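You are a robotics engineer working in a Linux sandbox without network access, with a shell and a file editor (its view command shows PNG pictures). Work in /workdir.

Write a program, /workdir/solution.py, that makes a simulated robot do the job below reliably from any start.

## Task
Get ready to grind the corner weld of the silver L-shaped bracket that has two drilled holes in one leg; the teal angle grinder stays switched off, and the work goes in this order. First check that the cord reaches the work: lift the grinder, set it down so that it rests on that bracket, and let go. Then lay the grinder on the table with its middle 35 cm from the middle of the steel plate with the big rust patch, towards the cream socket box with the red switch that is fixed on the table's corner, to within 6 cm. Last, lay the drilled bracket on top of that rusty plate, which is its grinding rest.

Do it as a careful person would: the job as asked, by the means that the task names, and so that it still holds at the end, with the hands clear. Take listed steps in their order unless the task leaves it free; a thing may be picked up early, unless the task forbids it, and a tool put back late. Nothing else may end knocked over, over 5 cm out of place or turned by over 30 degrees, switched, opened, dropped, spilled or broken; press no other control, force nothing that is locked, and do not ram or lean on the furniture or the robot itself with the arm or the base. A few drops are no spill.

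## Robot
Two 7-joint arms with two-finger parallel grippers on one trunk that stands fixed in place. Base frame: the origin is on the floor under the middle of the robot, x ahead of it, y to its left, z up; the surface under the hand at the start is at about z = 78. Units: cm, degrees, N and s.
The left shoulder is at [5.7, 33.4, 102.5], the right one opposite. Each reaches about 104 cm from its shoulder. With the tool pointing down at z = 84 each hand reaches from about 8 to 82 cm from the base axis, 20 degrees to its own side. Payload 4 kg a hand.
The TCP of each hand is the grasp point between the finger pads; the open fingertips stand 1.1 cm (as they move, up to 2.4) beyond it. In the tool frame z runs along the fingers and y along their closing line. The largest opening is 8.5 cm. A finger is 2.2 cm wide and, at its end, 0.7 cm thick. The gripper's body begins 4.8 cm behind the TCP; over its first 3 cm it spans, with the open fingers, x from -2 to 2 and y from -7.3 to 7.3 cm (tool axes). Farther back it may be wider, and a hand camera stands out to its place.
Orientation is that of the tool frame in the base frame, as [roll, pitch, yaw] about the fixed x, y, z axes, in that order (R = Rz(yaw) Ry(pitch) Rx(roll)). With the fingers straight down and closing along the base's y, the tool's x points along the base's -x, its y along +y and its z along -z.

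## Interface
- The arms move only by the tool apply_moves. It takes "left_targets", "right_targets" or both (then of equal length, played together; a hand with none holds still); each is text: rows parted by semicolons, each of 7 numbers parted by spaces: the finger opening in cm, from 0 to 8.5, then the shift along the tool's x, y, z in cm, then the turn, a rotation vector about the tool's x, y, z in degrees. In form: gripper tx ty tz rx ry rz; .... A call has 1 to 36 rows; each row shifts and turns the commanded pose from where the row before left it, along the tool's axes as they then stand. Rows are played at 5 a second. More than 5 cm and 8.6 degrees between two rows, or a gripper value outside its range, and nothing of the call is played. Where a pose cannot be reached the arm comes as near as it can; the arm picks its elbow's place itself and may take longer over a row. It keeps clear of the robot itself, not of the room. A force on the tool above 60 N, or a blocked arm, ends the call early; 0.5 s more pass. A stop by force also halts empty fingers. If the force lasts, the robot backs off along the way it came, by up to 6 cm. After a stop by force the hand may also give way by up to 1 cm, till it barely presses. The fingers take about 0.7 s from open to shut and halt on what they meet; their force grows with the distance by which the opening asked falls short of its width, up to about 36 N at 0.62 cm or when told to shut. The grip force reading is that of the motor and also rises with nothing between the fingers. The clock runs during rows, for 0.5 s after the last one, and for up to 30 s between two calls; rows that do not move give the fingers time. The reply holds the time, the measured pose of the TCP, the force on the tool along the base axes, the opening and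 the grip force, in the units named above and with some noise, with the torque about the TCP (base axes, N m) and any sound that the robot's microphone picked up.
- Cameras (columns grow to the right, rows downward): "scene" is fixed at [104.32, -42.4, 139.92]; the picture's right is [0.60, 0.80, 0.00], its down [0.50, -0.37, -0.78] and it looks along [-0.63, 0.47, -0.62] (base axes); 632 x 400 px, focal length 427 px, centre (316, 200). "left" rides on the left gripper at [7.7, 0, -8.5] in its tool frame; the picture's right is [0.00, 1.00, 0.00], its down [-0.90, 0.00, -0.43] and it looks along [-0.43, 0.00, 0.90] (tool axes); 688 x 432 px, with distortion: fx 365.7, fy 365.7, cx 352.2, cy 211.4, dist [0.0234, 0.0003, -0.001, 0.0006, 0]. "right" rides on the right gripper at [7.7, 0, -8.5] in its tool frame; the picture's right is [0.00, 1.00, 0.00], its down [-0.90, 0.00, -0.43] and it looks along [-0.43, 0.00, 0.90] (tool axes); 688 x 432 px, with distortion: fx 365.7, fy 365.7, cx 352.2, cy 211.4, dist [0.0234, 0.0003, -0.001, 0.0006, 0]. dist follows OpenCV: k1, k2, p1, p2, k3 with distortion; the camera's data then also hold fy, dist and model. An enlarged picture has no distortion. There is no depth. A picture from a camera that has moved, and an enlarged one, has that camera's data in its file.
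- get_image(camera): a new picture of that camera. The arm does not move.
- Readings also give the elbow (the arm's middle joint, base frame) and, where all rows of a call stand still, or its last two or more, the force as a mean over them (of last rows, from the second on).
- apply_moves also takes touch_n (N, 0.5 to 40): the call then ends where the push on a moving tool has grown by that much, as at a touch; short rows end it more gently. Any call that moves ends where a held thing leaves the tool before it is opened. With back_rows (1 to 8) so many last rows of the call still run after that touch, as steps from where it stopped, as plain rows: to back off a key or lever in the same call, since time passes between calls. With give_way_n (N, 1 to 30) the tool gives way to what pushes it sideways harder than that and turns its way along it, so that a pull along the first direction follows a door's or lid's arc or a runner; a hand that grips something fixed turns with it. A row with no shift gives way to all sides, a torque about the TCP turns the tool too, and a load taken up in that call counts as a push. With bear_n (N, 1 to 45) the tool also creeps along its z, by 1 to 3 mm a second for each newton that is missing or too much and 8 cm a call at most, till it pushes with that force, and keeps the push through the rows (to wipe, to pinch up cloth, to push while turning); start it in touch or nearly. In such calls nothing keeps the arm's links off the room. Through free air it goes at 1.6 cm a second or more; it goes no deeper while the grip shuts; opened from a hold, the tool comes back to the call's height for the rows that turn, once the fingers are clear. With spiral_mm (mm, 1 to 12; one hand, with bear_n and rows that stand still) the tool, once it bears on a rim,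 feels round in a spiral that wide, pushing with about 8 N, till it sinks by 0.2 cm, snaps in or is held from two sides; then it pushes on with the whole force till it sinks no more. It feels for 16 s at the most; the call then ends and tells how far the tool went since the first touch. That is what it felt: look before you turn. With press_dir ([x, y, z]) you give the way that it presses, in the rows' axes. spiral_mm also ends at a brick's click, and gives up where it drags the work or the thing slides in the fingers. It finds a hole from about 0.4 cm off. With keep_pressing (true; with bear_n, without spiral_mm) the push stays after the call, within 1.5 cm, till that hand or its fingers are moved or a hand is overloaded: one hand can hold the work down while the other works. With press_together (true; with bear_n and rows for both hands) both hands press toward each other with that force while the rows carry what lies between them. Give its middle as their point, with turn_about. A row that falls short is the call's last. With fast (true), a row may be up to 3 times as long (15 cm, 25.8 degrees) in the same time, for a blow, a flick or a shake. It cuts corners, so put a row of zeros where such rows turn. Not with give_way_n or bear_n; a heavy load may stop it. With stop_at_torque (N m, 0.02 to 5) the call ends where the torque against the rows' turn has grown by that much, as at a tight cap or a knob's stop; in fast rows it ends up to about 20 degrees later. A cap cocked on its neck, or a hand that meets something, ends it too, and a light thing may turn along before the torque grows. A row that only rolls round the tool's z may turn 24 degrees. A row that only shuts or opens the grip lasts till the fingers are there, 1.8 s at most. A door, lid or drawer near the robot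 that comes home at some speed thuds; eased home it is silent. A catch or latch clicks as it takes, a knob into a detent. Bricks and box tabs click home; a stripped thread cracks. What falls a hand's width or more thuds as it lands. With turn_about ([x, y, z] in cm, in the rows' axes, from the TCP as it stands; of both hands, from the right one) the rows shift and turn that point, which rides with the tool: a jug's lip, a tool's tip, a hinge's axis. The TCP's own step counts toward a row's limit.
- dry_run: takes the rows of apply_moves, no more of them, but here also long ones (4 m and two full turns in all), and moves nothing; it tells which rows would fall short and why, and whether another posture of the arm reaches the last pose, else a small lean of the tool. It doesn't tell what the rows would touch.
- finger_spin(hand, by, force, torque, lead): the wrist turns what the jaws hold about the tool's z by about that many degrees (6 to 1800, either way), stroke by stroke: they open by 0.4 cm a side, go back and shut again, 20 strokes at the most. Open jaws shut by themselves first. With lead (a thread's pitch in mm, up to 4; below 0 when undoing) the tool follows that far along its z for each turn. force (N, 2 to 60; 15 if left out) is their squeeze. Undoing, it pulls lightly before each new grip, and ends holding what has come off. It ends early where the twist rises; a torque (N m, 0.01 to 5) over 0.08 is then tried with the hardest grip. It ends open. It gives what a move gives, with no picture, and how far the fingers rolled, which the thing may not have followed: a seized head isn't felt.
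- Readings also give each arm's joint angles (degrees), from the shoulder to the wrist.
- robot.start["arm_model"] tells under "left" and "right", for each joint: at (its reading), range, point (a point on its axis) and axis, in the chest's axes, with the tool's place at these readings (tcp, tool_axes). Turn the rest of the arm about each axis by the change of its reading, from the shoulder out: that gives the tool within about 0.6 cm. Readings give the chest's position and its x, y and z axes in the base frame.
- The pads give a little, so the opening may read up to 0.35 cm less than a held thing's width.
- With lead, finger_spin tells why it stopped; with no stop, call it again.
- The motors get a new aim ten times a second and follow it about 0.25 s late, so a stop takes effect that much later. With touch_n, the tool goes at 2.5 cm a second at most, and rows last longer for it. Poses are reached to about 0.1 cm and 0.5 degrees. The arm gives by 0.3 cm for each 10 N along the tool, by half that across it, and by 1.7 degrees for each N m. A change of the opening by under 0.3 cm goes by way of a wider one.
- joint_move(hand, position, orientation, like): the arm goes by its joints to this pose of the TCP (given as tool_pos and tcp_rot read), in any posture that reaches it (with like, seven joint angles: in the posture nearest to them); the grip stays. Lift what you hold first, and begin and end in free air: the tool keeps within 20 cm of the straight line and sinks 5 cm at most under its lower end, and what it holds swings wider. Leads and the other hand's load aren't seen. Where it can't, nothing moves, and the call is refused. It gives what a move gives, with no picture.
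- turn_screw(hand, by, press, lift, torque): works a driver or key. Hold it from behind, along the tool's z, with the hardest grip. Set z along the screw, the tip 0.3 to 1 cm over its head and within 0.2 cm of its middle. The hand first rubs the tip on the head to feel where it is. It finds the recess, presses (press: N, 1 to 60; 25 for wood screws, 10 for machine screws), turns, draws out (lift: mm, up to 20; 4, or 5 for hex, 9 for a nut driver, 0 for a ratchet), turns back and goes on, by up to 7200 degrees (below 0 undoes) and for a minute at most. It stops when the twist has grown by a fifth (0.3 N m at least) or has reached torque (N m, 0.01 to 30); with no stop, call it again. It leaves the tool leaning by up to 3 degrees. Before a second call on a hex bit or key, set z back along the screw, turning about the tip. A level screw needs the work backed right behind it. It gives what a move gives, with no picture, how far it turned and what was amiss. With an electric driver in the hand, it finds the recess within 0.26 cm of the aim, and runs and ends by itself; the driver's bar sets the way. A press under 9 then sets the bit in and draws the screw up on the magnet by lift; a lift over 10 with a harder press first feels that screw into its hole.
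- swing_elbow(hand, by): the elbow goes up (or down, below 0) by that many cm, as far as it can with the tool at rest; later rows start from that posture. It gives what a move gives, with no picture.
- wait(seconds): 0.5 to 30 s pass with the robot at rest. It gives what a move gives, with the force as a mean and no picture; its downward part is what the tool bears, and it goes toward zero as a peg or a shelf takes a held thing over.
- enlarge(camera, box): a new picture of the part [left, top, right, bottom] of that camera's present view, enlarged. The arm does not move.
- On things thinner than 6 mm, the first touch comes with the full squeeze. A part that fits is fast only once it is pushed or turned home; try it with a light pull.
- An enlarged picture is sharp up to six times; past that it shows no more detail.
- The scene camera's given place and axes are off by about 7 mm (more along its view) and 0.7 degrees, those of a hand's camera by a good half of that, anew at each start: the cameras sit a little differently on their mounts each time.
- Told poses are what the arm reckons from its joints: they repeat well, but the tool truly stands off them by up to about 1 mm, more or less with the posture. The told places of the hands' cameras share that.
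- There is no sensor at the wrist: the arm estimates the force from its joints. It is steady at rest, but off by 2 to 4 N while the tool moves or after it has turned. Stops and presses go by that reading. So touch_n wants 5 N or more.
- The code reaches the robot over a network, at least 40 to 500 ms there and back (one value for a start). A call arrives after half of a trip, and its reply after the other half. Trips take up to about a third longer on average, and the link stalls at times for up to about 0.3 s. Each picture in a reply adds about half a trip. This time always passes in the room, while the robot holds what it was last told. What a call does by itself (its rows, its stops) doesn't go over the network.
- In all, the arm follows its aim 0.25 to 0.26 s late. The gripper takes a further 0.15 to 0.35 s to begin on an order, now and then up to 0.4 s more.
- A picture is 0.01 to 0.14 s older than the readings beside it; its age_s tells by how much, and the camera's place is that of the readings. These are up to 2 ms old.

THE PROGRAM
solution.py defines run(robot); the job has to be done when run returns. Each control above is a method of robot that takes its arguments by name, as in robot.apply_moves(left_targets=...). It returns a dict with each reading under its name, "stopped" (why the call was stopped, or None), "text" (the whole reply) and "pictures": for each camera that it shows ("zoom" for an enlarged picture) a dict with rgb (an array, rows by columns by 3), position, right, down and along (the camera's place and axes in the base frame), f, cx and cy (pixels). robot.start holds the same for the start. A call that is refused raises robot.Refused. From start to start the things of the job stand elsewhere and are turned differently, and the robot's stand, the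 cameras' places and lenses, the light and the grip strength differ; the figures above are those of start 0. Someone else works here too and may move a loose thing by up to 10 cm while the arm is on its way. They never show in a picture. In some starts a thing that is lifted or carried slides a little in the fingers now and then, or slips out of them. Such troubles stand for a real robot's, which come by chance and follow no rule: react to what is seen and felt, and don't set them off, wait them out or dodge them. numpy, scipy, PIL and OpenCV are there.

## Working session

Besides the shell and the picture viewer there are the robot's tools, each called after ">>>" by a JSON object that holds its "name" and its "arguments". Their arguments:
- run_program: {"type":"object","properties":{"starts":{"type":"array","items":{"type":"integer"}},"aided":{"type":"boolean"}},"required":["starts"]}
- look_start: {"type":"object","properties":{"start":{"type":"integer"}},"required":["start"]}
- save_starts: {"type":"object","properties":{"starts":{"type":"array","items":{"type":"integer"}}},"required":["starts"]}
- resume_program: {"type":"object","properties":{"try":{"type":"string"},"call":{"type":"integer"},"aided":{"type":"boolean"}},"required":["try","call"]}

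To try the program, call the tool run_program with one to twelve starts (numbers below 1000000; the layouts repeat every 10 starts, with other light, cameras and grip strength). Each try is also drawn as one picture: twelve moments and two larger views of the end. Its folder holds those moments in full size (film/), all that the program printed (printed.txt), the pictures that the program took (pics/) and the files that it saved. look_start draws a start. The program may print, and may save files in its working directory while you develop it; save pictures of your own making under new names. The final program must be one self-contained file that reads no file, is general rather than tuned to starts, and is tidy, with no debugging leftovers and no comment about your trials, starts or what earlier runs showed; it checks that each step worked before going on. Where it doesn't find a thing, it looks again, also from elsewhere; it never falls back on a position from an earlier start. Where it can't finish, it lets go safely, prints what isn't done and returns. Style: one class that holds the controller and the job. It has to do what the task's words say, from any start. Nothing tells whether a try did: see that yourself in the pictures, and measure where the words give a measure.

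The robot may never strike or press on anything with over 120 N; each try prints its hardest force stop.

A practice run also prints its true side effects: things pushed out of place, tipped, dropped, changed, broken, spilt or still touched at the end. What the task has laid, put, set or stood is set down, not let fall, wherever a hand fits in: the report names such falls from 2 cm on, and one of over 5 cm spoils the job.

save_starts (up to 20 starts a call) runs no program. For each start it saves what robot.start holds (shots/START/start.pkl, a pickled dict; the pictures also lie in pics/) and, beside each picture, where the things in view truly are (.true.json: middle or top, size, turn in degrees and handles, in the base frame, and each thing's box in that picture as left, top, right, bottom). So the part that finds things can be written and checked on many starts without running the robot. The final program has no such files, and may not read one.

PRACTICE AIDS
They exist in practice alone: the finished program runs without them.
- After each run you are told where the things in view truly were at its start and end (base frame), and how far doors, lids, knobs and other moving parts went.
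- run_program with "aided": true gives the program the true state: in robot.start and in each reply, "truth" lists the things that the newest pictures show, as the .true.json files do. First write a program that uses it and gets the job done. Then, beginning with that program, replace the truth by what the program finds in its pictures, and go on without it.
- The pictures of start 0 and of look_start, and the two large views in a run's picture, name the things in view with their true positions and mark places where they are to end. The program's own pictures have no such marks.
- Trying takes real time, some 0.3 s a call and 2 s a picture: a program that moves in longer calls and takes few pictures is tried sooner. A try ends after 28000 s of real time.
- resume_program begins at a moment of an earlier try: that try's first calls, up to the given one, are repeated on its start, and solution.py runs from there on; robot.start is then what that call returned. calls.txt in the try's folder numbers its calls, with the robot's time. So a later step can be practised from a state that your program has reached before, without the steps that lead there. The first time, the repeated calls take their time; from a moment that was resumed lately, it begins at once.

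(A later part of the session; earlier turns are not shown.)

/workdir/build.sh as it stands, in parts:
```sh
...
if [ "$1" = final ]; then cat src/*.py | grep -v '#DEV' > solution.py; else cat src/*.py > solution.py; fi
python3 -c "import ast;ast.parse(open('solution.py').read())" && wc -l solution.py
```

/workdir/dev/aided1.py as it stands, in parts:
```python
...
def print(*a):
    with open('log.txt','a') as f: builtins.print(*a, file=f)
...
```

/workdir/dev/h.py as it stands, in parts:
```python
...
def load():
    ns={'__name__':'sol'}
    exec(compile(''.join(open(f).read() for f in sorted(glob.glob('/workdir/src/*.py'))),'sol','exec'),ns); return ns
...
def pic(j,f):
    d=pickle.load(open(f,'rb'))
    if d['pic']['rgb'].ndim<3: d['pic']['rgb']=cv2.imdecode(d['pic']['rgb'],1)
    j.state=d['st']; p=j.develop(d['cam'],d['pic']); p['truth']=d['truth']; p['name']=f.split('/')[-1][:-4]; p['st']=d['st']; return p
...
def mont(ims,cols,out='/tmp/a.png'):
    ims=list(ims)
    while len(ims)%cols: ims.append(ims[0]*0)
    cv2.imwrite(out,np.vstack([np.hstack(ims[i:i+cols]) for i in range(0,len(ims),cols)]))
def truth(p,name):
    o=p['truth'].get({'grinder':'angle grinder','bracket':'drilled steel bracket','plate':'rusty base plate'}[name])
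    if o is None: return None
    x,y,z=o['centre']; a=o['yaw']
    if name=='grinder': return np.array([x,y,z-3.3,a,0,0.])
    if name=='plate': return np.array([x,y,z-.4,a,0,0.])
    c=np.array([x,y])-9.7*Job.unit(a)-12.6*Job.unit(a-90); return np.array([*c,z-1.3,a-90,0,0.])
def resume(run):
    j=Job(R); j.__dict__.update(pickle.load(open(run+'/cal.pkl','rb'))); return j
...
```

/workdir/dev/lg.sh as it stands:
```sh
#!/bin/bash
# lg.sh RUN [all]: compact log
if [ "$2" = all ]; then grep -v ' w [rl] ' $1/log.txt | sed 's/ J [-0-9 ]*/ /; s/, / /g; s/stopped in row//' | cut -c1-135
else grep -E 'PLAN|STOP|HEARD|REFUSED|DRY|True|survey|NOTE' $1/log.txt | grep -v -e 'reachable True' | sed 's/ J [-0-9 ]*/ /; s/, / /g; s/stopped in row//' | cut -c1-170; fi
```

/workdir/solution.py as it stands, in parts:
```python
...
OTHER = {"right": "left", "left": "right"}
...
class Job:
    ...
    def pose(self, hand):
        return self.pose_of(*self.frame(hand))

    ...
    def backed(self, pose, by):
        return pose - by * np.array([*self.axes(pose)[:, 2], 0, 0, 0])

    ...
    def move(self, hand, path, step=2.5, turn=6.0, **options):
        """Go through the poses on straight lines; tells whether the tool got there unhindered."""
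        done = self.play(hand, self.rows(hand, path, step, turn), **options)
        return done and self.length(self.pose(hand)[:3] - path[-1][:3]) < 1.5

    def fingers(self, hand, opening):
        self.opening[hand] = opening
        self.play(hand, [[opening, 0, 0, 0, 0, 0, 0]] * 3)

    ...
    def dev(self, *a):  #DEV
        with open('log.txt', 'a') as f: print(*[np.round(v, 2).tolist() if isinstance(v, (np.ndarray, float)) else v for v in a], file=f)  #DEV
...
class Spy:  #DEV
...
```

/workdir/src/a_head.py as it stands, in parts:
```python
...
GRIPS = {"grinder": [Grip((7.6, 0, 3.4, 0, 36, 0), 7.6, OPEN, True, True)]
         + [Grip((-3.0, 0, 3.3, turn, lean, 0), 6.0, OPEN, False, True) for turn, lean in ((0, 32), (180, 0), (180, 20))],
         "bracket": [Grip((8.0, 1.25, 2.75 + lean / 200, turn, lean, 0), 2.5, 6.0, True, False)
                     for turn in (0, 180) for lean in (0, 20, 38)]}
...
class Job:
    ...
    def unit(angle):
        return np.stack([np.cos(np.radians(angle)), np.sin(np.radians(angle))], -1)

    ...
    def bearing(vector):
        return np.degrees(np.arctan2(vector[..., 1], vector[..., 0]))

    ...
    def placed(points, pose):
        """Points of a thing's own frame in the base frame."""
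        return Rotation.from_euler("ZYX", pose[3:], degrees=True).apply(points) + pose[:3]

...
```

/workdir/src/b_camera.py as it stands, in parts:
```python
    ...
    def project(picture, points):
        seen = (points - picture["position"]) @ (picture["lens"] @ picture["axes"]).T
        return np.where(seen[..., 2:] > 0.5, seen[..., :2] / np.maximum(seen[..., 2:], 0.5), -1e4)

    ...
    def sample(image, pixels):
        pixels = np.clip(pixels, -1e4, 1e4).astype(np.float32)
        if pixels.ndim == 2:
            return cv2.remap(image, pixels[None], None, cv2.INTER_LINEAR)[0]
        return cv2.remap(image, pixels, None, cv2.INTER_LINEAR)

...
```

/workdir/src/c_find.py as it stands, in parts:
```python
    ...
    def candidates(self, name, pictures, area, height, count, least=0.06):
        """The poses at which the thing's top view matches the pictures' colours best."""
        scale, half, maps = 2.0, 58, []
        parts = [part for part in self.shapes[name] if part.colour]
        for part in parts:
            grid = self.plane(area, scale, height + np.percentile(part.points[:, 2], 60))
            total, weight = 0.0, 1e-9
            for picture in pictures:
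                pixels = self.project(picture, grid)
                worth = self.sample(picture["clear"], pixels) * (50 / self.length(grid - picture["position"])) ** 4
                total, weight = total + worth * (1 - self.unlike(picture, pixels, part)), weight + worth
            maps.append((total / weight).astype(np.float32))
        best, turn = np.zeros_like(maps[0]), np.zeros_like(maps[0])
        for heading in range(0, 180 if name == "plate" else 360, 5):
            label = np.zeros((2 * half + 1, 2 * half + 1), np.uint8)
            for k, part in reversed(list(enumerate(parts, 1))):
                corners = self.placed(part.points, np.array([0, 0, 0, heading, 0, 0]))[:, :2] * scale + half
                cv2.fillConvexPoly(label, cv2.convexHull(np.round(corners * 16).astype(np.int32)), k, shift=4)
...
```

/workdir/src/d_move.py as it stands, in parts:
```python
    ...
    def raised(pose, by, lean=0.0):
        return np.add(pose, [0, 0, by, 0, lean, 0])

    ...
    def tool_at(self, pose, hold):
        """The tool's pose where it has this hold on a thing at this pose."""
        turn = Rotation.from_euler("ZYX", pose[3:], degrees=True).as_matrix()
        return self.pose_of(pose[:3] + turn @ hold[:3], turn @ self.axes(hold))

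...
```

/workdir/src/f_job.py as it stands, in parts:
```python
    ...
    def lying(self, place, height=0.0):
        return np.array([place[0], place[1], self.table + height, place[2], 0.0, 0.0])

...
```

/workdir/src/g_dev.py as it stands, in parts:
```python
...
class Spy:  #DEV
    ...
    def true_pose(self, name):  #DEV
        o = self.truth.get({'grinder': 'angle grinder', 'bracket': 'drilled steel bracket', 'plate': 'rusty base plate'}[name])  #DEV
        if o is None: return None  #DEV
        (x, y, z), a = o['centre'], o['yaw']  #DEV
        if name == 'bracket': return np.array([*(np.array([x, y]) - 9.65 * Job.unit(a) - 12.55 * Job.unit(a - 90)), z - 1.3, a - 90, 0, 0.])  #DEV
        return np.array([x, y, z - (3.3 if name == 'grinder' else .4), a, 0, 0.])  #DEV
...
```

```bash
cd /workdir && for s in 201 203 205 206 207 208; do echo == $s; dev/lg.sh runs/018_start$s; done
```

```text
== 201
survey 77.96 [96.5 -58.5] [73.18 -13.7] 0.04 81
PLAN grinder 152.89 r3s>[61 -11 267] | l0s>[49 -5 327] l0A>[38 18 136]
PLAN grinder 94.14 l0s>[49 -5 -34] l0A>[38 18 136]
#72 188.9 a l 32.48 23.46 83.95 136.7 -33.6 F 0 -1 -13 w 7.62 38 STOP  10 (left hand): the force 
#79 200.8 a l 36.91 19.16 92.51 136.8 -33.9 F 1 2 -1 w 8.53 0 HEARD thud click click
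PLAN grinder 96.0 r0A>[37 3 457] | l0A>[38 18 136]
#93 238.4 a r 31.49 13.78 85.99 121.8 -36.7 F 1 -1 0 w 8.53 0 STOP  14 (right hand): the forc 
NOTE leg failed
PLAN grinder 104.34 r0A>[37 4 457] | l0A>[38 18 136]
#108 258.9 a r 31.26 14.25 85.25 120.0 -36.5 F 3 -1 -2 w 8.53 0 STOP  15 (right hand): the forc 
NOTE leg failed
PLAN grinder 124.37 r0A>[36 3 457] | l0A>[38 18 136]
#123 279.1 a r 31.55 13.78 86.0 121.8 -36.7 F 1 0 2 w 8.53 0 STOP  13 (right hand): the forc 
NOTE leg failed
PLAN grinder 136.32 l2s>[34 1 457] | l0A>[38 18 136]
PLAN grinder 62.88 l0A>[38 18 136]
NOTE leg failed
PLAN grinder 73.13 l0A>[38 18 136]
NOTE leg failed
PLAN grinder 92.81 l0A>[38 18 136]
NOTE leg failed
PLAN grinder 133.05 l0A>[38 18 136]
NOTE leg failed
PLAN grinder 213.0 l0A>[38 18 136]
NOTE leg failed
PLAN grinder 373.02 l0A>[38 18 136]
NOTE leg failed
PLAN grinder 692.84 l0A>[38 18 136]
NOTE leg failed
PLAN grinder 1332.78 l0A>[38 18 136]
NOTE leg failed
== 203
survey 78.04 [101.5 -63.5] [77.85 -16.79] 0.05 83
PLAN grinder 93.37 r0s>[64 -28 401] r0A>[43 -4 341] | l0A>[44 13 -34]
NOTE changed grinder [0.65 -0.44 -0.53 -2.16 -2.54 0.63]
#47 129.9 a r 49.89 -6.14 81.38 -16.6 -29.1 F 0 1 -15 w 7.59 32 STOP  14 (right hand): the forc 
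PLAN grinder 40.18 l0A>[44 13 -34]
#68 176.9 a l 50.3 -6.36 81.87 -16.8 -36.2 F 0 0 0 w 8.51 0 STOP  23 (left hand): the force 
NOTE changed grinder [0.43 -0.36 -2.53 -0.79 -4.4 0.11]
#80 192.7 a l 50.07 8.88 86.11 -33.0 -28.6 F -1 0 -18 w 7.59 32 STOP  11 (left hand): the force 
PLAN grinder 97.27 l0A>[47 -5 -19] | r0A>[62 -17 -19] r0s>[78 -17 330]
#101 223.1 a l 50.04 8.56 84.38 -33.6 -36.0 F -1 0 0 w 8.51 0 STOP  23 (left hand): the force 
#113 238.8 a l 54.07 -7.7 81.78 -18.2 -33.9 F 0 -1 -13 w 7.64 30 STOP  13 (left hand): the force 
PLAN grinder 52.85 r0A>[62 -18 -18] r0s>[78 -17 330]
#146 302.4 a r 68.94 -19.84 81.38 -17.9 -32.6 F -1 -1 -7 w 7.59 32 STOP  13 (right hand): the forc 
PLAN bracket 40.33 r4A>[56 22 270]
#187 366.0 a r 57.36 14.49 81.68 89.8 -20.3 F 1 0 -2 w 2.48 31 STOP  19 (right hand): the forc 
== 205
survey 78.03 [101.5 -63.5] [82.01 -19.17] 0.04 89
PLAN grinder 89.44 r0s>[65 -35 9] r0A>[44 -5 339] | l0A>[44 13 -34]
#46 115.1 a r 51.11 -7.64 81.43 -21.6 -32.8 F -1 -2 -16 w 7.6 23 STOP  13 (right hand): the forc 
PLAN grinder 39.07 l0A>[44 13 -34]
#67 162.8 a l 51.19 -7.6 81.73 -20.6 -35.6 F -2 1 1 w 8.5 0 STOP  23 (left hand): the force 
#82 182.0 a l 49.86 8.56 84.65 -34.4 -34.3 F 0 -1 -20 w 7.6 22 STOP  9 (left hand): the force  
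PLAN grinder 99.78 l0A>[44 -2 -34] | r0A>[62 -17 -4] r0s>[82 -19 0]
#105 224.3 a l 50.09 8.28 84.46 -33.9 -35.8 F 1 1 0 w 8.5 0 STOP  23 (left hand): the force 
#117 242.5 a l 50.57 -6.79 81.87 -33.2 -34.3 F -2 2 -17 w 7.6 22 STOP  21 (left hand): the force 
PLAN grinder 57.5 r0A>[63 -18 -3] r0s>[82 -19 0]
#152 309.2 a r 70.1 -18.27 81.56 -2.5 -33.1 F -1 0 -9 w 7.6 22 STOP  15 (right hand): the forc 
PLAN bracket 41.05 l3A>[62 21 270]
#198 388.3 a l 63.09 12.86 81.57 90.1 -0.1 F 1 -2 -2 w 2.5 23 STOP  17 (left hand): the force 
== 206
survey 77.85 [97.0 -63.0] [80.09 -28.01] 0.03 84
PLAN grinder 69.13 r0A>[38 14 136]
#50 109.0 a r 32.61 18.77 83.95 136.7 -33.9 F -1 -2 -14 w 7.59 20 STOP  13 (right hand): the forc 
PLAN grinder 84.26 r0A>[62 -26 418] r0s>[80 -28 50]
PLAN bracket 41.41 r4A>[59 12 270]
#123 213.1 a r 60.08 3.5 81.63 90.2 -20.3 F 0 -1 -2 w 2.49 20 STOP  19 (right hand): the forc 
== 207
survey 77.98 [101.0 -63.0] [81.88 -21.89] 0.04 88
PLAN grinder 89.48 r0s>[62 -21 427] r0A>[41 -3 337] | l0A>[44 13 -33]
#47 134.7 a r 47.66 -6.26 81.48 -22.3 -33.7 F -2 -1 -16 w 7.59 34 STOP  13 (right hand): the forc 
PLAN grinder 40.82 l0A>[44 13 -33]
#80 209.7 a l 49.81 8.6 84.39 -34.3 -34.1 F -3 0 -19 w 7.59 33 STOP  10 (left hand): the force 
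PLAN grinder 99.67 l0A>[47 -5 -18] | r0A>[62 -20 -18] r0s>[82 -22 350]
#113 276.7 a l 53.87 -7.67 81.45 -18.0 -32.9 F 1 -1 -13 w 7.59 33 STOP  13 (left hand): the force 
PLAN grinder 55.44 r0A>[62 -20 -18] r0s>[82 -22 350]
#144 351.7 a r 68.9 -22.69 81.52 -17.8 -33.2 F -1 -1 -11 w 7.59 33 STOP  14 (right hand): the forc 
PLAN bracket 40.09 r4A>[61 18 270]
#189 438.2 a r 62.37 9.89 81.64 90.2 -20.3 F 2 0 -4 w 2.48 34 STOP  18 (right hand): the forc 
== 208
survey 77.95 [97.0 -58.5] [75.17 -21.36] 0.04 82
```

View /workdir/runs/018_start201/film.png

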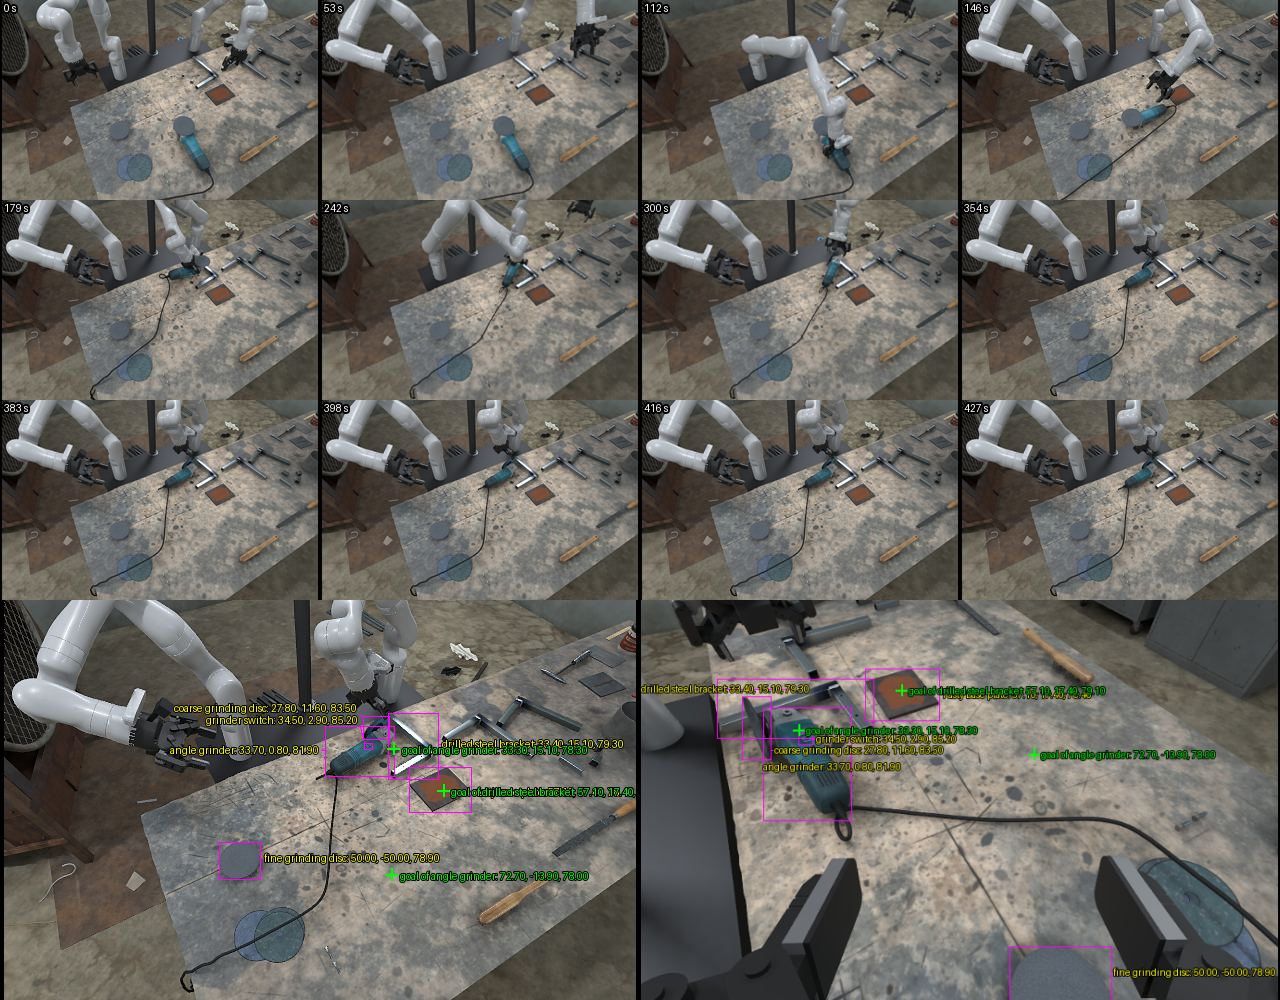

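```bash
cd /workdir && sed 's/ J [-0-9 ]*/ /; s/, / /g' runs/018_start201/log.txt | awk '/^#4[5-9] /{p=1} p' | head -70 | cut -c1-150; ls runs/018_start201 | head -80 | tr '\n' ' '
```

```text
#47 139.7 j r 40.0 -47.0 113.99 62.6 -65.0 F -1 1 0 w 8.53 0 
#48 145.4 j l 61.26 -11.62 101.99 -93.9 -36.0 F 1 3 -1 w 8.53 0 
  find grinder [61.36 -11.13 77.84 -94.01 -0.12 0.05] 0.94/208 err [-0.04 -0.13 -0.16 -0.01]
  stays bracket 0.98 101.4
  stays plate 0.95 91.8
#52 148.1 a l 61.35 -11.58 91.07 -93.9 -36.1 F 0 2 1 w 8.53 0 
  find grinder [61.39 -11.12 77.84 -93.98 -0.12 0.05] 0.93/53 err [-0.01 -0.12 -0.16 0.02]
#55 150.2 a l 61.23 -13.43 88.65 -93.8 -36.1 F 1 2 0 w 8.53 0 
#56 155.5 a l 60.89 -18.66 81.31 -94.5 -35.6 F -1 1 2 w 8.53 0 
  stays grinder 0.96 40.2
#59 157.8 a l 60.92 -18.63 81.35 -94.8 -35.6 F 0 1 -1 w 7.62 39 
#60 163.9 a l 55.54 -9.32 81.34 -34.7 -36.0 F 1 -5 -3 w 7.62 38 
#61 165.7 a l 55.42 -9.26 82.76 -34.0 -34.1 F 0 0 -17 w 7.62 38 
#62 168.0 a l 55.82 -9.25 83.93 -34.2 -32.2 F -1 2 -17 w 7.62 38 
  stays grinder 0.86 48.6
  stays bracket 0.95 109.8
hold [0.0 0.0 0.0 0.0 0.0 0.0] False False
#65 179.0 a l 35.12 11.51 85.77 84.7 -32.8 F -2 0 -16 w 7.62 39 
  stays grinder 0.85 73.8
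  stays bracket 0.96 96.0
hold [0.0 0.0 0.0 0.0 0.0 0.0] False False
#68 183.6 a l 32.45 23.65 85.77 136.0 -33.1 F -2 -2 -16 w 7.62 39 
  stays grinder 0.95 78.6
  stays bracket 0.9 93.0
hold [0.0 0.0 0.0 0.0 0.0 0.0] False False
#71 186.2 a l 32.43 23.49 85.48 136.8 -34.0 F -2 -1 -15 w 7.62 38 
#72 188.9 a l 32.48 23.46 83.95 136.7 -33.6 F 0 -1 -13 w 7.62 38 STOP stopped in row 10 (left hand): the force 
#73 190.1 w l 32.43 23.46 83.95 136.9 -33.7 F 1 1 -15 w 7.62 39 
#74 191.1 a l 32.4 23.46 83.93 137.0 -33.5 F -1 0 -10 w 7.62 38 
#75 192.3 w l 32.41 23.46 83.93 136.9 -33.5 F -1 0 -9 w 7.62 38 
#76 193.2 a l 32.4 23.47 83.92 137.0 -33.3 F -2 0 -3 w 7.62 38 
#77 194.3 w l 32.41 23.47 83.92 137.0 -33.3 F -2 0 -2 w 7.62 39 
#78 197.3 a l 32.5 23.46 83.98 137.1 -33.6 F 2 -2 -4 w 8.53 0 
#79 200.8 a l 36.91 19.16 92.51 136.8 -33.9 F 1 2 -1 w 8.53 0 HEARD thud click click
#80 202.3 a l 36.82 19.27 101.98 136.6 -33.4 F 0 0 -2 w 8.53 0 
  find grinder [33.75 9.29 78.49 126.61 -0.38 6.21] 0.09/219 0.64/204 0.53/196 0.64/207 0.49/201 err [-0.35 -0.21 -0.11 -0.39]
  stays bracket 0.93 184.8
  stays plate 1.0 123.6
PLAN grinder 96.0 r0A>[37 3 457] | l0A>[38 18 136]
#84 222.7 j l 40.04 46.98 113.95 -61.7 -64.9 F 2 0 -3 w 8.53 0 
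#85 228.2 j r 34.63 10.5 101.94 126.4 -36.2 F 2 2 -1 w 8.53 0 
  find grinder [33.51 9.61 78.61 127.07 -1.02 7.01] 0.72/202 0.72/206 0.50/202 err [-0.59 0.11 0.01 0.07]
  stays bracket 0.92 174.6
  stays plate 0.98 133.2
#89 233.0 a r 34.57 10.93 91.64 122.1 -36.9 F 0 4 2 w 8.53 0 
  find grinder [33.54 9.61 78.61 127.02 -1.02 7.01] 0.57/54 err [-0.56 0.11 0.01 0.02]
#92 234.9 a r 33.26 12.0 89.24 122.1 -36.9 F 1 3 2 w 8.53 0 
#93 238.4 a r 31.49 13.78 85.99 121.8 -36.7 F 1 -1 0 w 8.53 0 STOP stopped in row 14 (right hand): the forc 
#94 239.7 a r 31.5 13.78 86.0 121.8 -36.7 F 0 -1 0 w 8.53 0 
#95 242.4 a r 36.35 9.13 94.73 121.7 -36.6 F 0 0 -2 w 8.53 0 
#96 243.7 a r 36.45 9.23 101.89 127.3 -36.9 F -1 0 -5 w 8.53 0 
  find grinder [33.62 9.52 78.59 127.04 -0.98 6.38] 0.70/205 0.73/207 0.53/203 err [-0.48 0.02 -0.01 0.04]
  stays bracket 0.94 180.0
  stays plate 1.0 138.0
NOTE leg failed
PLAN grinder 104.34 r0A>[37 4 457] | l0A>[38 18 136]
#100 248.9 j r 34.58 10.71 101.99 127.4 -36.9 F -1 -1 0 w 8.53 0 
  find grinder [33.34 9.61 78.65 127.07 -1.33 9.38] 0.73/201 0.72/204 0.52/203 err [-0.76 0.11 0.05 0.07]
  stays bracket 0.92 174.6
  stays plate 1.0 132.0
#104 253.3 a r 34.87 11.07 91.54 120.1 -37.0 F -2 -1 0 w 8.53 0 
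  find grinder [33.41 9.54 78.65 127.23 -1.33 9.38] 0.59/54 err [-0.69 0.04 0.05 0.23]
#107 255.2 a r 33.59 12.21 89.21 120.2 -36.9 F -3 0 2 w 8.53 0 
#108 258.9 a r 31.26 14.25 85.25 120.0 -36.5 F 3 -1 -2 w 8.53 0 STOP stopped in row 15 (right hand): the forc 
#109 260.2 a r 31.27 14.25 85.26 120.1 -36.5 F 3 -1 -2 w 8.53 0 
#110 262.9 a r 36.36 9.81 93.93 120.0 -36.5 F 1 0 -4 w 8.53 0 
#111 264.4 a r 36.4 9.83 101.97 127.6 -36.9 F 2 0 -2 w 8.53 0 
  find grinder [33.36 9.49 78.64 127.29 -1.23 10.2] 0.74/206 0.73/206 0.55/207 err [-0.74 -0.01 0.04 0.29]
  stays bracket 0.94 178.2
  stays plate 0.96 138.0
cal.pkl calls.txt film film.png log.txt p002_r.pkl p004_r.pkl p006_r.pkl p008_r.pkl p010_r.pkl p014_l.pkl p016_l.pkl p018_l.pkl p020_l.pkl p022_l.pkl p024_r.pkl p025_l.pkl p026_s.pkl p028_r.pkl p029_l.pkl p030_s.pkl p032_r.pkl p036_l.pkl p037_s.pkl p044_r.pkl p045_l.pkl p046_s.pkl p049_r.pkl p050_l.pkl p051_s.pkl p053_l.pkl p057_r.pkl p058_s.pkl p063_r.pkl p064_s.pkl p066_r.pkl p067_s.pkl p069_r.pkl p070_s.pkl p081_r.pkl p082_l.pkl p083_s.pkl p086_r.pkl p087_l.pkl p088_s.pkl p090_r.pkl p097_r.pkl p098_l.pkl p099_s.pkl p101_r.pkl p102_l.pkl p103_s.pkl p105_r.pkl p112_r.pkl p113_l.pkl p114_s.pkl p116_r.pkl p117_l.pkl p118_s.pkl p120_r.pkl p127_r.pkl p128_l.pkl p129_s.pkl p132_r.pkl p133_l.pkl p134_s.pkl p136_l.pkl p140_r.pkl p141_s.pkl p148_r.pkl p149_l.pkl p150_s.pkl p152_r.pkl p153_l.pkl p154_s.pkl p156_l.pkl p158_r.pkl p159_l.pkl p160_s.pkl p162_r.pkl 
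```

```bash
cd /workdir && cat dev/h.py dev/t3.py; ls runs/018_start201/pics | head -5; ls runs/018_start201/film
```

```text
import glob,pickle,numpy as np,cv2,time,sys,os
np.set_printoptions(precision=2,suppress=True,linewidth=170)
def load():
    ns={'__name__':'sol'}
    exec(compile(''.join(open(f).read() for f in sorted(glob.glob('/workdir/src/*.py'))),'sol','exec'),ns); return ns
ns=load(); Job=ns['Job']
class R: start={}
def pic(j,f):
    d=pickle.load(open(f,'rb'))
    if d['pic']['rgb'].ndim<3: d['pic']['rgb']=cv2.imdecode(d['pic']['rgb'],1)
    j.state=d['st']; p=j.develop(d['cam'],d['pic']); p['truth']=d['truth']; p['name']=f.split('/')[-1][:-4]; p['st']=d['st']; return p
def setup(run,cache=True):
    j=Job(R); c='/tmp/cal_%s.pkl'%run.strip('/').split('/')[-1]
    fs=[f for f in sorted(glob.glob(run+'/s*survey.pkl'))]
    if cache and os.path.exists(c):
        j.mount,j.table=pickle.load(open(c,'rb')); ps=[pic(j,f) for f in fs]
    else:
        ps=[pic(j,f) for f in fs]; j.calibrate(ps); pickle.dump((j.mount,j.table),open(c,'wb'))
    if hasattr(j,'balance'): j.balance(ps)
    return j,ps
def mont(ims,cols,out='/tmp/a.png'):
    ims=list(ims)
    while len(ims)%cols: ims.append(ims[0]*0)
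    cv2.imwrite(out,np.vstack([np.hstack(ims[i:i+cols]) for i in range(0,len(ims),cols)]))
def truth(p,name):
    o=p['truth'].get({'grinder':'angle grinder','bracket':'drilled steel bracket','plate':'rusty base plate'}[name])
    if o is None: return None
    x,y,z=o['centre']; a=o['yaw']
    if name=='grinder': return np.array([x,y,z-3.3,a,0,0.])
    if name=='plate': return np.array([x,y,z-.4,a,0,0.])
    c=np.array([x,y])-9.7*Job.unit(a)-12.6*Job.unit(a-90); return np.array([*c,z-1.3,a-90,0,0.])
def resume(run):
    j=Job(R); j.__dict__.update(pickle.load(open(run+'/cal.pkl','rb'))); return j
Job.dev=lambda self,*a: print(*[np.round(v,2).tolist() if isinstance(v,(np.ndarray,float)) else v for v in a])
import sys; sys.path.insert(0,'/workdir/dev')
from h import *
def draw(j,name,pose,p,reach=.45,size=(516,324),crop=True):
    im=p['rgb'][...,::-1].copy(); S=3; im=cv2.resize(im,None,fx=S,fy=S,interpolation=cv2.INTER_CUBIC); allp=[]
    for _,pts,out,px,blur,tr in j.edges(name,pose,p,reach,()):
        for a,b,t in zip(j.project(p,j.placed(pts,pose)),px,tr):
            cv2.circle(im,tuple(int(S*v+1.5) for v in a),2,(0,255,255),-1); cv2.circle(im,tuple(int(S*v+1.5) for v in b),2,(0,0,255) if t>.45 else (255,0,0),-1); allp.append(a*S)
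    if crop and allp:
        allp=np.array(allp); c=(allp.min(0)+allp.max(0))/2; w=max(np.ptp(allp[:,0]),np.ptp(allp[:,1])*size[0]/size[1])+60
        im=cv2.getRectSubPix(im,(int(w),int(w*size[1]/size[0])),tuple(map(float,c)))
    return cv2.resize(im,size,interpolation=cv2.INTER_AREA)
if __name__=='__main__':
  ims=[]
  for run in sorted(glob.glob('runs/015*')):
    j,ps=setup(run)
    for name,tag in (('grinder','glook'),('bracket','blook'),('plate','plook')):
        t=time.time(); T=truth(ps[-1],name); j.tops=[]
        c=j.candidates(name,ps,ns['AREA'],j.table,4); t1=time.time()
        rs=[j.refine(name,q,ps) for q in c]
        k=np.argmin([np.hypot(*(r[0]-T)[:2]) for r in rs]); e=rs[k][0]-T; e[3]=(e[3]+90)%180-90 if name=='plate' else j.wrap(e[3])
        p=pic(j,glob.glob(run+'/*'+tag+'.pkl')[0]); r=j.refine(name,rs[k][0],[p],True); e2=r[0]-T; e2[3]=(e2[3]+90)%180-90
        print(run[9:],name[0],k,e[[0,1,3]],np.array(j.tops),np.array([r[1] for r in rs]),'|',e2,'%.2f %d'%r[1:],'%.1f %.1f'%(t1-t,time.time()-t1))
        if run[-2:] in('t6','10','19'): ims.append(draw(j,name,T,p))
  mont(ims,3)
000_left.json
000_left.png
000_right.json
000_right.png
000_scene.json
00_0s.png
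01_53s.png
02_112s.png
03_146s.png
04_179s.png
05_242s.png
06_300s.png
07_354s.png
08_383s.png
09_398s.png
10_416s.png
11_427s.png
```

```bash
cd /workdir && cat > dev/crop.py <<'E'
import sys; sys.path.insert(0,'/workdir/dev')
from h import *
# crop.py RUN x y z radius names...
run=sys.argv[1]; c=np.array(list(map(float,sys.argv[2:5]))); r=float(sys.argv[5]); j=resume(run); ims=[]
for n in sys.argv[6:]:
    p=pic(j,glob.glob('%s/p%03d_*.pkl'%(run,int(n)))[0]); px=j.project(p,c); w=2*r*p['lens'][0,0]/np.linalg.norm(c-p['position'])
    im=cv2.getRectSubPix(p['rgb'][...,::-1].copy(),(int(w),int(w*.7)),tuple(map(float,px))); im=cv2.resize(im,(480,336),interpolation=cv2.INTER_CUBIC)
    im=np.clip(255*(im/255.)**.7,0,255).astype(np.uint8)
    cv2.putText(im,p['name'],(4,16),0,.55,(0,255,255),1); ims.append(im)
mont(ims,3 if len(ims)!=4 else 2)
E
python3 dev/crop.py runs/018_start201 36 18 83 20 69 70 81 82 83 86; sed -n 70,82p runs/018_start201/calls.txt | cut -c1-260
```

```text
70 184.1 s get_image
71 186.2 s apply_moves
72 188.9 s apply_moves
73 190.1 s wait
74 191.1 s apply_moves
75 192.3 s wait
76 193.2 s apply_moves
77 194.3 s wait
78 197.3 s apply_moves
79 200.8 s apply_moves
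80 202.3 s apply_moves
81 202.5 s get_image
82 202.8 s get_image
```

View /tmp/a.png

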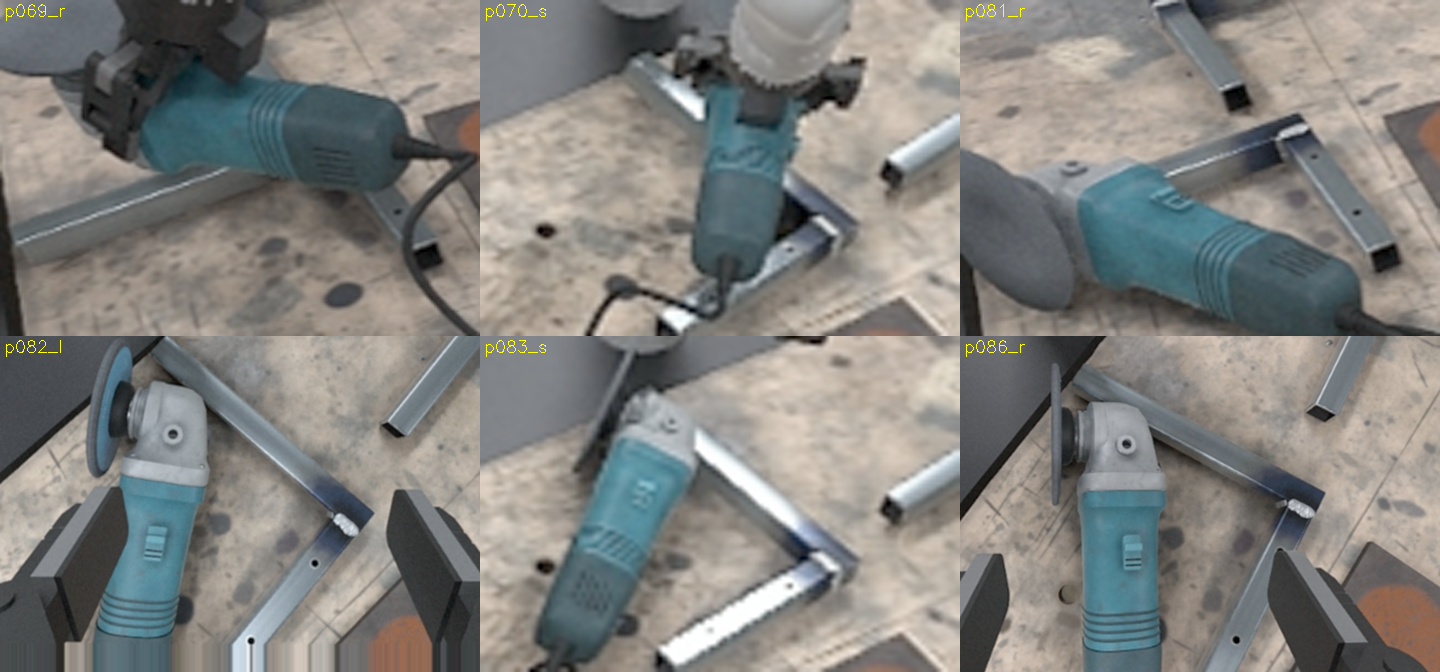

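```bash
cd /workdir && python3 - <<'E'
import json,glob
for s in range(20):
    f=glob.glob(f'shots/{s}/pics/*scene.true.json')
    d=json.load(open(f[0])); d=d if isinstance(d,list) else d.get('things',d)
    print(s,[(o['name'][:7],o.get('centre'),o.get('yaw')) for o in d if o['name'] in('angle grinder','drilled steel bracket','rusty base plate')])
E
cat > /tmp/prof.py <<'E'
import sys; sys.path.insert(0,'/workdir/dev')
from h import *
run='runs/018_start201'; j=resume(run); ims=[]
for n in (82,86,90,112,127):
    p=pic(j,glob.glob('%s/p%03d_*.pkl'%(run,n))[0]); o=p['truth']['angle grinder']; print(n,o['centre'],o['yaw'],{k:v for k,v in o.items() if k not in('centre','yaw','name')})
    c=np.array(o['centre']); u=np.r_[Job.unit(o['yaw']),0]; v=np.r_[Job.unit(o['yaw']+90),0]
    X,Y=np.meshgrid(np.arange(-16,19,1/30),np.arange(7,-5.5,-1/30))
    im=j.sample(p['rgb'],j.project(p,c+X[...,None]*u+Y[...,None]*v))[...,::-1]; im=np.clip(255*(im/255.)**.65,0,255).astype(np.uint8).copy()
    for x in range(-16,19,2): cv2.line(im,((x+16)*30,335),((x+16)*30,375),(0,255,255),1); cv2.putText(im,str(x),((x+16)*30+2,372),0,.4,(0,255,255))
    ims.append(im)
mont([ims[1],ims[3]],1)
E
python3 /tmp/prof.py
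```

```text
0 [('angle g', [66.9, -15.7, 81.3], -82.0), ('drilled', [33.5, 10.0, 79.3], -83.0), ('rusty b', [57.3, 18.1, 78.4], -90.0)]
1 [('angle g', [79.5, -20.0, 81.3], 177.0), ('drilled', [33.5, 15.0, 79.3], -83.0), ('rusty b', [57.1, 17.4, 78.4], -90.0)]
2 [('angle g', [64.1, -23.1, 81.3], 141.0), ('drilled', [43.5, 10.0, 79.3], -83.0), ('rusty b', [75.3, 7.2, 78.4], -90.0)]
3 [('angle g', [70.2, -28.1, 81.3], 57.0), ('drilled', [38.5, 10.0, 79.3], -83.0), ('rusty b', [62.1, 14.6, 78.4], -90.0)]
4 [('angle g', [65.0, -21.5, 81.3], 70.0), ('drilled', [43.5, 10.0, 79.3], -83.0), ('rusty b', [64.6, 12.7, 78.4], -90.0)]
5 [('angle g', [65.4, -34.8, 81.3], 9.0), ('drilled', [38.5, 10.0, 79.3], -83.0), ('rusty b', [68.0, 13.0, 78.4], -90.0)]
6 [('angle g', [37.8, -45.8, 81.3], 91.0), ('drilled', [33.5, 10.0, 79.3], -83.0), ('rusty b', [64.8, 3.4, 78.4], -90.0)]
7 [('angle g', [64.9, -21.4, 81.3], 82.0), ('drilled', [38.5, 10.0, 79.3], -83.0), ('rusty b', [67.3, 9.8, 78.4], -90.0)]
8 [('angle g', [28.7, -29.3, 81.3], 84.0), ('drilled', [33.5, 15.0, 79.3], -83.0), ('rusty b', [57.5, 8.8, 78.4], -90.0)]
9 [('angle g', [65.0, -33.1, 81.3], -156.0), ('drilled', [43.5, 10.0, 79.3], -83.0), ('rusty b', [68.8, 5.3, 78.4], -90.0)]
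10 [('angle g', [66.9, -15.7, 81.3], -82.0), ('drilled', [33.5, 10.0, 79.3], -83.0), ('rusty b', [57.3, 18.1, 78.4], -90.0)]
11 [('angle g', [79.5, -20.0, 81.3], 177.0), ('drilled', [33.5, 15.0, 79.3], -83.0), ('rusty b', [57.1, 17.4, 78.4], -90.0)]
12 [('angle g', [64.1, -23.1, 81.3], 141.0), ('drilled', [43.5, 10.0, 79.3], -83.0), ('rusty b', [75.3, 7.2, 78.4], -90.0)]
13 [('angle g', [70.2, -28.1, 81.3], 57.0), ('drilled', [38.5, 10.0, 79.3], -83.0), ('rusty b', [62.1, 14.6, 78.4], -90.0)]
14 [('angle g', [65.0, -21.6, 81.3], 70.0), ('drilled', [43.5, 10.0, 79.3], -83.0), ('rusty b', [64.6, 12.7, 78.4], -90.0)]
15 [('angle g', [65.4, -34.8, 81.3], 9.0), ('drilled', [38.5, 10.0, 79.3], -83.0), ('rusty b', [68.0, 13.0, 78.4], -90.0)]
16 [('angle g', [37.8, -45.8, 81.3], 91.0), ('drilled', [33.5, 10.0, 79.3], -83.0), ('rusty b', [64.8, 3.4, 78.4], -90.0)]
17 [('angle g', [64.9, -21.3, 81.3], 82.0), ('drilled', [38.5, 10.0, 79.3], -83.0), ('rusty b', [67.3, 9.8, 78.4], -90.0)]
18 [('angle g', [28.7, -29.3, 81.3], 84.0), ('drilled', [33.5, 15.0, 79.3], -83.0), ('rusty b', [57.5, 8.8, 78.4], -90.0)]
19 [('angle g', [65.0, -33.1, 81.3], -156.0), ('drilled', [43.5, 10.0, 79.3], -83.0), ('rusty b', [68.8, 5.3, 78.4], -90.0)]
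82 [34.1, 9.5, 81.9] 127.0 {'size': [29.0, 7.6, 7.1], 'tilt': 78, 'foot_top_z': [76.4, 87.3]}
86 [34.1, 9.5, 81.9] 127.0 {'size': [29.0, 7.6, 7.1], 'tilt': 78, 'foot_top_z': [76.4, 87.3]}
90 [34.1, 9.5, 81.9] 127.0 {'size': [29.0, 7.6, 7.1], 'tilt': 78, 'foot_top_z': [76.4, 87.3]}
112 [34.1, 9.5, 81.9] 127.0 {'size': [29.0, 7.6, 7.1], 'tilt': 78, 'foot_top_z': [76.4, 87.3]}
127 [34.1, 9.5, 81.9] 127.0 {'size': [29.0, 7.6, 7.1], 'tilt': 78, 'foot_top_z': [76.4, 87.3]}
```

View /tmp/a.png

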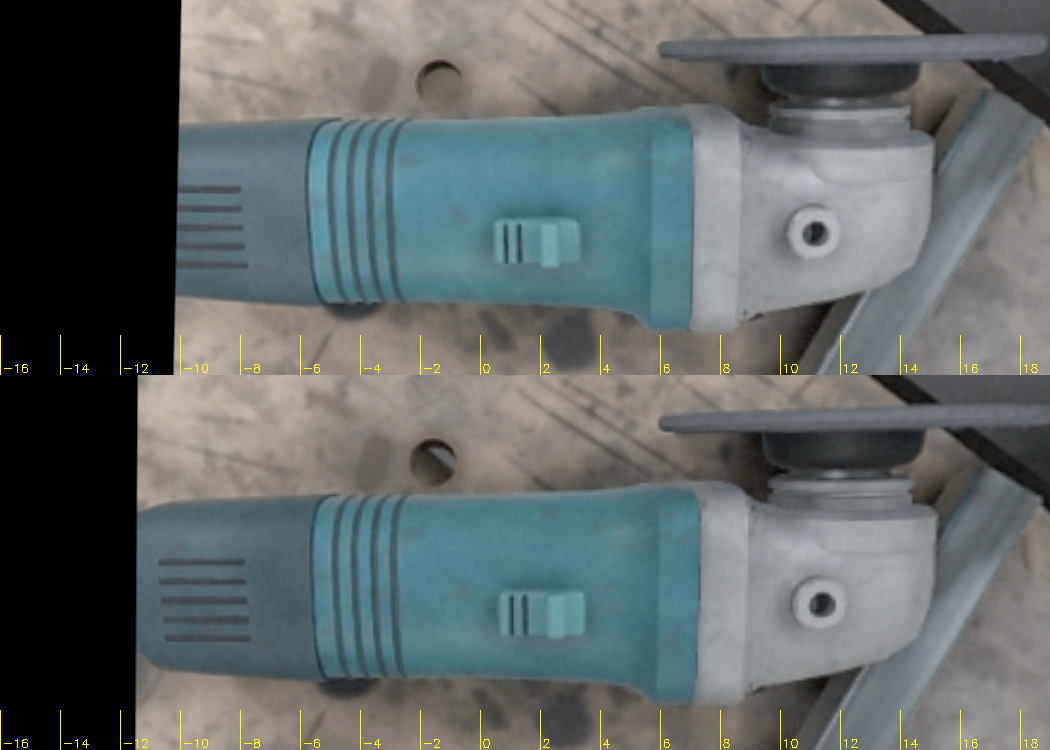

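```bash
cd /workdir
cat > dev/exp.sh <<'E'
#!/bin/bash
# exp.sh FILE RUN : solution.py = dev build + calibration of RUN + experiment
cd /workdir; cat src/*.py > solution.py
python3 - "$2" >> solution.py <<'P'
import sys,base64,zlib
print("import pickle,base64,zlib\nCAL=pickle.loads(zlib.decompress(base64.b64decode(%r)))"%base64.b64encode(zlib.compress(open(sys.argv[1]+'/cal.pkl','rb').read())))
print('''
def tell(j,tag,hand):
    r=j.robot.get_image(camera=OTHER[hand]); T=j.robot.truth; g=T['angle grinder']; d=T['coarse grinding disc']; b=T['drilled steel bracket']
    u=Job.unit(g['yaw']); v=Job.unit(g['yaw']+90); F=np.array(j.state[hand+'_contact_force']); M=np.array(j.state[hand+'_ft_torque']); e=np.array(g['centre'][:2])+7.6*u-j.pose(hand)[:2]
    j.dev('T',tag,j.robot.n,g['centre'],g['yaw'],g.get('tilt'),'disc',np.array([(np.subtract(d['centre'],g['centre']))[:2]@v,d['centre'][2]]),'off',np.array([e@u,e@v]),'F',np.array([F[:2]@u,F[:2]@v,F[2]]).round(),'M',np.array([M[:2]@u,M[:2]@v,M[2]]),'b',b['yaw'])
''')
P
cat $1 >> solution.py; python3 -c "import ast;ast.parse(open('solution.py').read())"
E
chmod +x dev/exp.sh
cat > /tmp/e1.py <<'E'
def run(robot):
    j=Job(Spy(robot)); j.__dict__.update(CAL); h='left'; j.robot.h=h; j.opening[h]=0
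    tell(j,'start',h)
    j.fingers(h,8.5); tell(j,'open',h)
    j.state=j.robot.wait(seconds=2); tell(j,'wait',h)
    p=j.pose(h)
    for d in (.4,.8,1.2,2,3,4,5,6,7,9,11):
        j.move(h,[j.backed(p,d)],.5); tell(j,'back %.1f'%d,h)
E
dev/exp.sh /tmp/e1.py runs/018_start201
```

```text
(no output)
```

>>> {"name": "resume_program", "arguments": {"try": "018_start201", "call": 77, "aided": true}}

```text
start 201: the program ran to its end; ended at 217 s after 27 calls; force stops 0; side effects: none; picture: runs/019_start201/film.png
truly, at the start (base frame, cm): angle grinder middle [79.5, -20.0, 81.3], turned 177.0 degrees; drilled steel bracket middle [33.5, 15.0, 79.3], turned -83.0 degrees; work table top [60.0, 10.0, 78.0], turned -90.0 degrees; rusty base plate middle [57.1, 17.4, 78.4], turned -90.0 degrees; fine grinding disc middle [50.0, -50.0, 78.9], turned -90.0 degrees; steel bracket middle [50.7, 44.1, 79.3], turned -83.0 degrees; coarse grinding disc middle [68.1, -19.4, 86.3], turned 177.0 degrees
truly, at the end (base frame, cm): angle grinder middle [37.9, 18.0, 83.9], turned 136.0 degrees; drilled steel bracket middle [33.5, 15.0, 79.3], turned -83.0 degrees; work table top [60.0, 10.0, 78.0], turned -90.0 degrees; rusty base plate middle [57.1, 17.4, 78.4], turned -90.0 degrees; coarse grinding disc middle [29.6, 25.8, 88.9], turned 136.0 degrees; steel bracket middle [50.7, 44.1, 79.3], turned -83.0 degrees; fine grinding disc middle [50.0, -50.0, 78.9], turned -90.0 degrees
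```

```bash
cd /workdir && grep -E '^T|HEARD' $(ls -d runs/019*)/log.txt | sed 's/, / /g' | cut -c1-170
```

```text
T start 1 [38.0 18.2 84.1] 137.0 1 disc [0.02 88.7] off [-0.08 0.04] F [2.0 2.0 -2.0] M [-0.08 -0.44 -0.05] b -83.0
T open 3 [38.0 18.1 83.9] 136.0 3 disc [0.08 88.9] off [-0.06 0.04] F [-3.0 0.0 -3.0] M [0.0 -0.33 -0.11] b -83.0
T wait 5 [37.9 18.1 83.9] 136.0 3 disc [0.01 88.9] off [-0.03 0.08] F [-2.0 -1.0 -2.0] M [0.19 -0.29 -0.03] b -83.0
T back 0.4 7 [37.9 18.1 83.9] 136.0 4 disc [0.15 88.9] off [0.16 0.04] F [1.0 -1.0 0.0] M [0.22 -0.05 -0.04] b -83.0
T back 0.8 9 [37.9 18.0 83.9] 136.0 4 disc [0.15 88.9] off [0.4 0.16] F [0.0 -0.0 -1.0] M [0.16 -0.05 -0.17] b -83.0
T back 1.2 11 [37.9 18.0 83.9] 136.0 4 disc [0.15 88.9] off [0.47 0.16] F [0.0 0.0 -1.0] M [0.07 -0.04 -0.19] b -83.0
T back 2.0 13 [37.9 18.0 83.9] 136.0 4 disc [0.15 88.9] off [1.09 0.11] F [1.0 1.0 -1.0] M [-0.01 0.02 -0.27] b -83.0
T back 3.0 15 [37.9 18.0 83.9] 136.0 4 disc [0.15 88.9] off [1.51 0.21] F [1.0 -1.0 -2.0] M [0.16 -0.02 -0.21] b -83.0
T back 4.0 17 [37.9 18.0 83.9] 136.0 4 disc [0.15 88.9] off [2.12 0.09] F [0.0 -0.0 -1.0] M [0.03 -0.22 -0.14] b -83.0
T back 5.0 19 [37.9 18.0 83.9] 136.0 4 disc [0.15 88.9] off [2.67 0.13] F [0.0 1.0 -1.0] M [-0.13 -0.21 -0.23] b -83.0
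T back 6.0 21 [37.9 18.0 83.9] 136.0 4 disc [0.15 88.9] off [3.23 0.09] F [2.0 -0.0 -1.0] M [0.09 0.15 -0.17] b -83.0
T back 7.0 23 [37.9 18.0 83.9] 136.0 4 disc [0.15 88.9] off [3.82 0.1] F [-0.0 -1.0 -2.0] M [0.13 -0.08 -0.14] b -83.0
T back 9.0 25 [37.9 18.0 83.9] 136.0 4 disc [0.15 88.9] off [4.79 0.13] F [-0.0 1.0 -2.0] M [-0.22 -0.31 -0.31] b -83.0
T back 11.0 27 [37.9 18.0 83.9] 136.0 4 disc [0.15 88.9] off [5.93 0.14] F [1.0 -0.0 -2.0] M [0.16 -0.0 -0.07] b -83.0
```

```bash
cd /workdir && cat > /tmp/e2t.py <<'E'
def run(robot):
    j=Job(Spy(robot)); j.__dict__.update(CAL); h='left'; j.robot.h=h; j.opening[h]=0; grip=GRIPS['grinder'][0]
    tell(j,'start',h)
    cross,xf,xt,sides=PARAMS
    fl=(1.25+(xf-xt)*np.cos(np.radians(cross)),1.25,0); tl=(1.25,1.25+(xf-xt)*np.sin(np.radians(cross)),0)
    front,back=j.placed(np.array([fl,tl]),j.robot.true_pose('bracket'))[:,:2]; hd=j.bearing(front-back)
    goal=j.lying([*(front-xf*j.unit(hd)),hd],4.4)
    t=j.tool_at(goal,j.raised(grip.pose,0,0.5)); j.move(h,[t],.5,2); tell(j,'over',h)
    j.move(h,[j.raised(t,-4)],.25,touch_n=17.6); tell(j,'touch',h)
    for _ in range(8):
        j.state=j.robot.wait(seconds=.5)
        if j.state[h+'_contact_force'][2]>-5: break
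        j.move(h,[j.raised(j.pose(h),-.25)])
    tell(j,'down',h)
    j.fingers(h,8.5); tell(j,'open',h)
    p=j.backed(j.pose(h),3.5); j.move(h,[p],.5); tell(j,'back',h)
    v=np.r_[j.unit(hd+90),0,0,0,0]
    for d in (1,1.5,2,2.5,3,3.5,4,5):
      for s in sides:
        j.move(h,[p+s*d*v],.3); tell(j,'push %.1f'%(s*d),h)
        j.move(h,[p],.3); tell(j,'    ret',h)
        if j.robot.truth['angle grinder'].get('tilt',0)>12: return
E
(echo "PARAMS=(50,7.3,-9.66,(1,))"; cat /tmp/e2t.py) > /tmp/e2.py; dev/exp.sh /tmp/e2.py runs/018_start201
```

```text
(no output)
```

>>> {"name": "resume_program", "arguments": {"try": "018_start201", "call": 68, "aided": true}}

```text
start 201: the program ran to its end; ended at 245 s after 47 calls; force stops 0; side effects: grinder is still touched; grinder/cap is still touched; picture: runs/020_start201/film.png
truly, at the start (base frame, cm): angle grinder middle [79.5, -20.0, 81.3], turned 177.0 degrees; drilled steel bracket middle [33.5, 15.0, 79.3], turned -83.0 degrees; work table top [60.0, 10.0, 78.0], turned -90.0 degrees; rusty base plate middle [57.1, 17.4, 78.4], turned -90.0 degrees; fine grinding disc middle [50.0, -50.0, 78.9], turned -90.0 degrees; steel bracket middle [50.7, 44.1, 79.3], turned -83.0 degrees; coarse grinding disc middle [68.1, -19.4, 86.3], turned 177.0 degrees
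truly, at the end (base frame, cm): angle grinder middle [36.8, 15.4, 82.3], turned 119.0 degrees; drilled steel bracket middle [34.4, 17.1, 79.3], turned -85.0 degrees; work table top [60.0, 10.0, 78.0], turned -90.0 degrees; rusty base plate middle [57.1, 17.4, 78.4], turned -90.0 degrees; coarse grinding disc middle [31.1, 24.7, 88.3], turned 119.0 degrees; steel bracket middle [50.7, 44.1, 79.3], turned -83.0 degrees; fine grinding disc middle [50.0, -50.0, 78.9], turned -90.0 degrees
```

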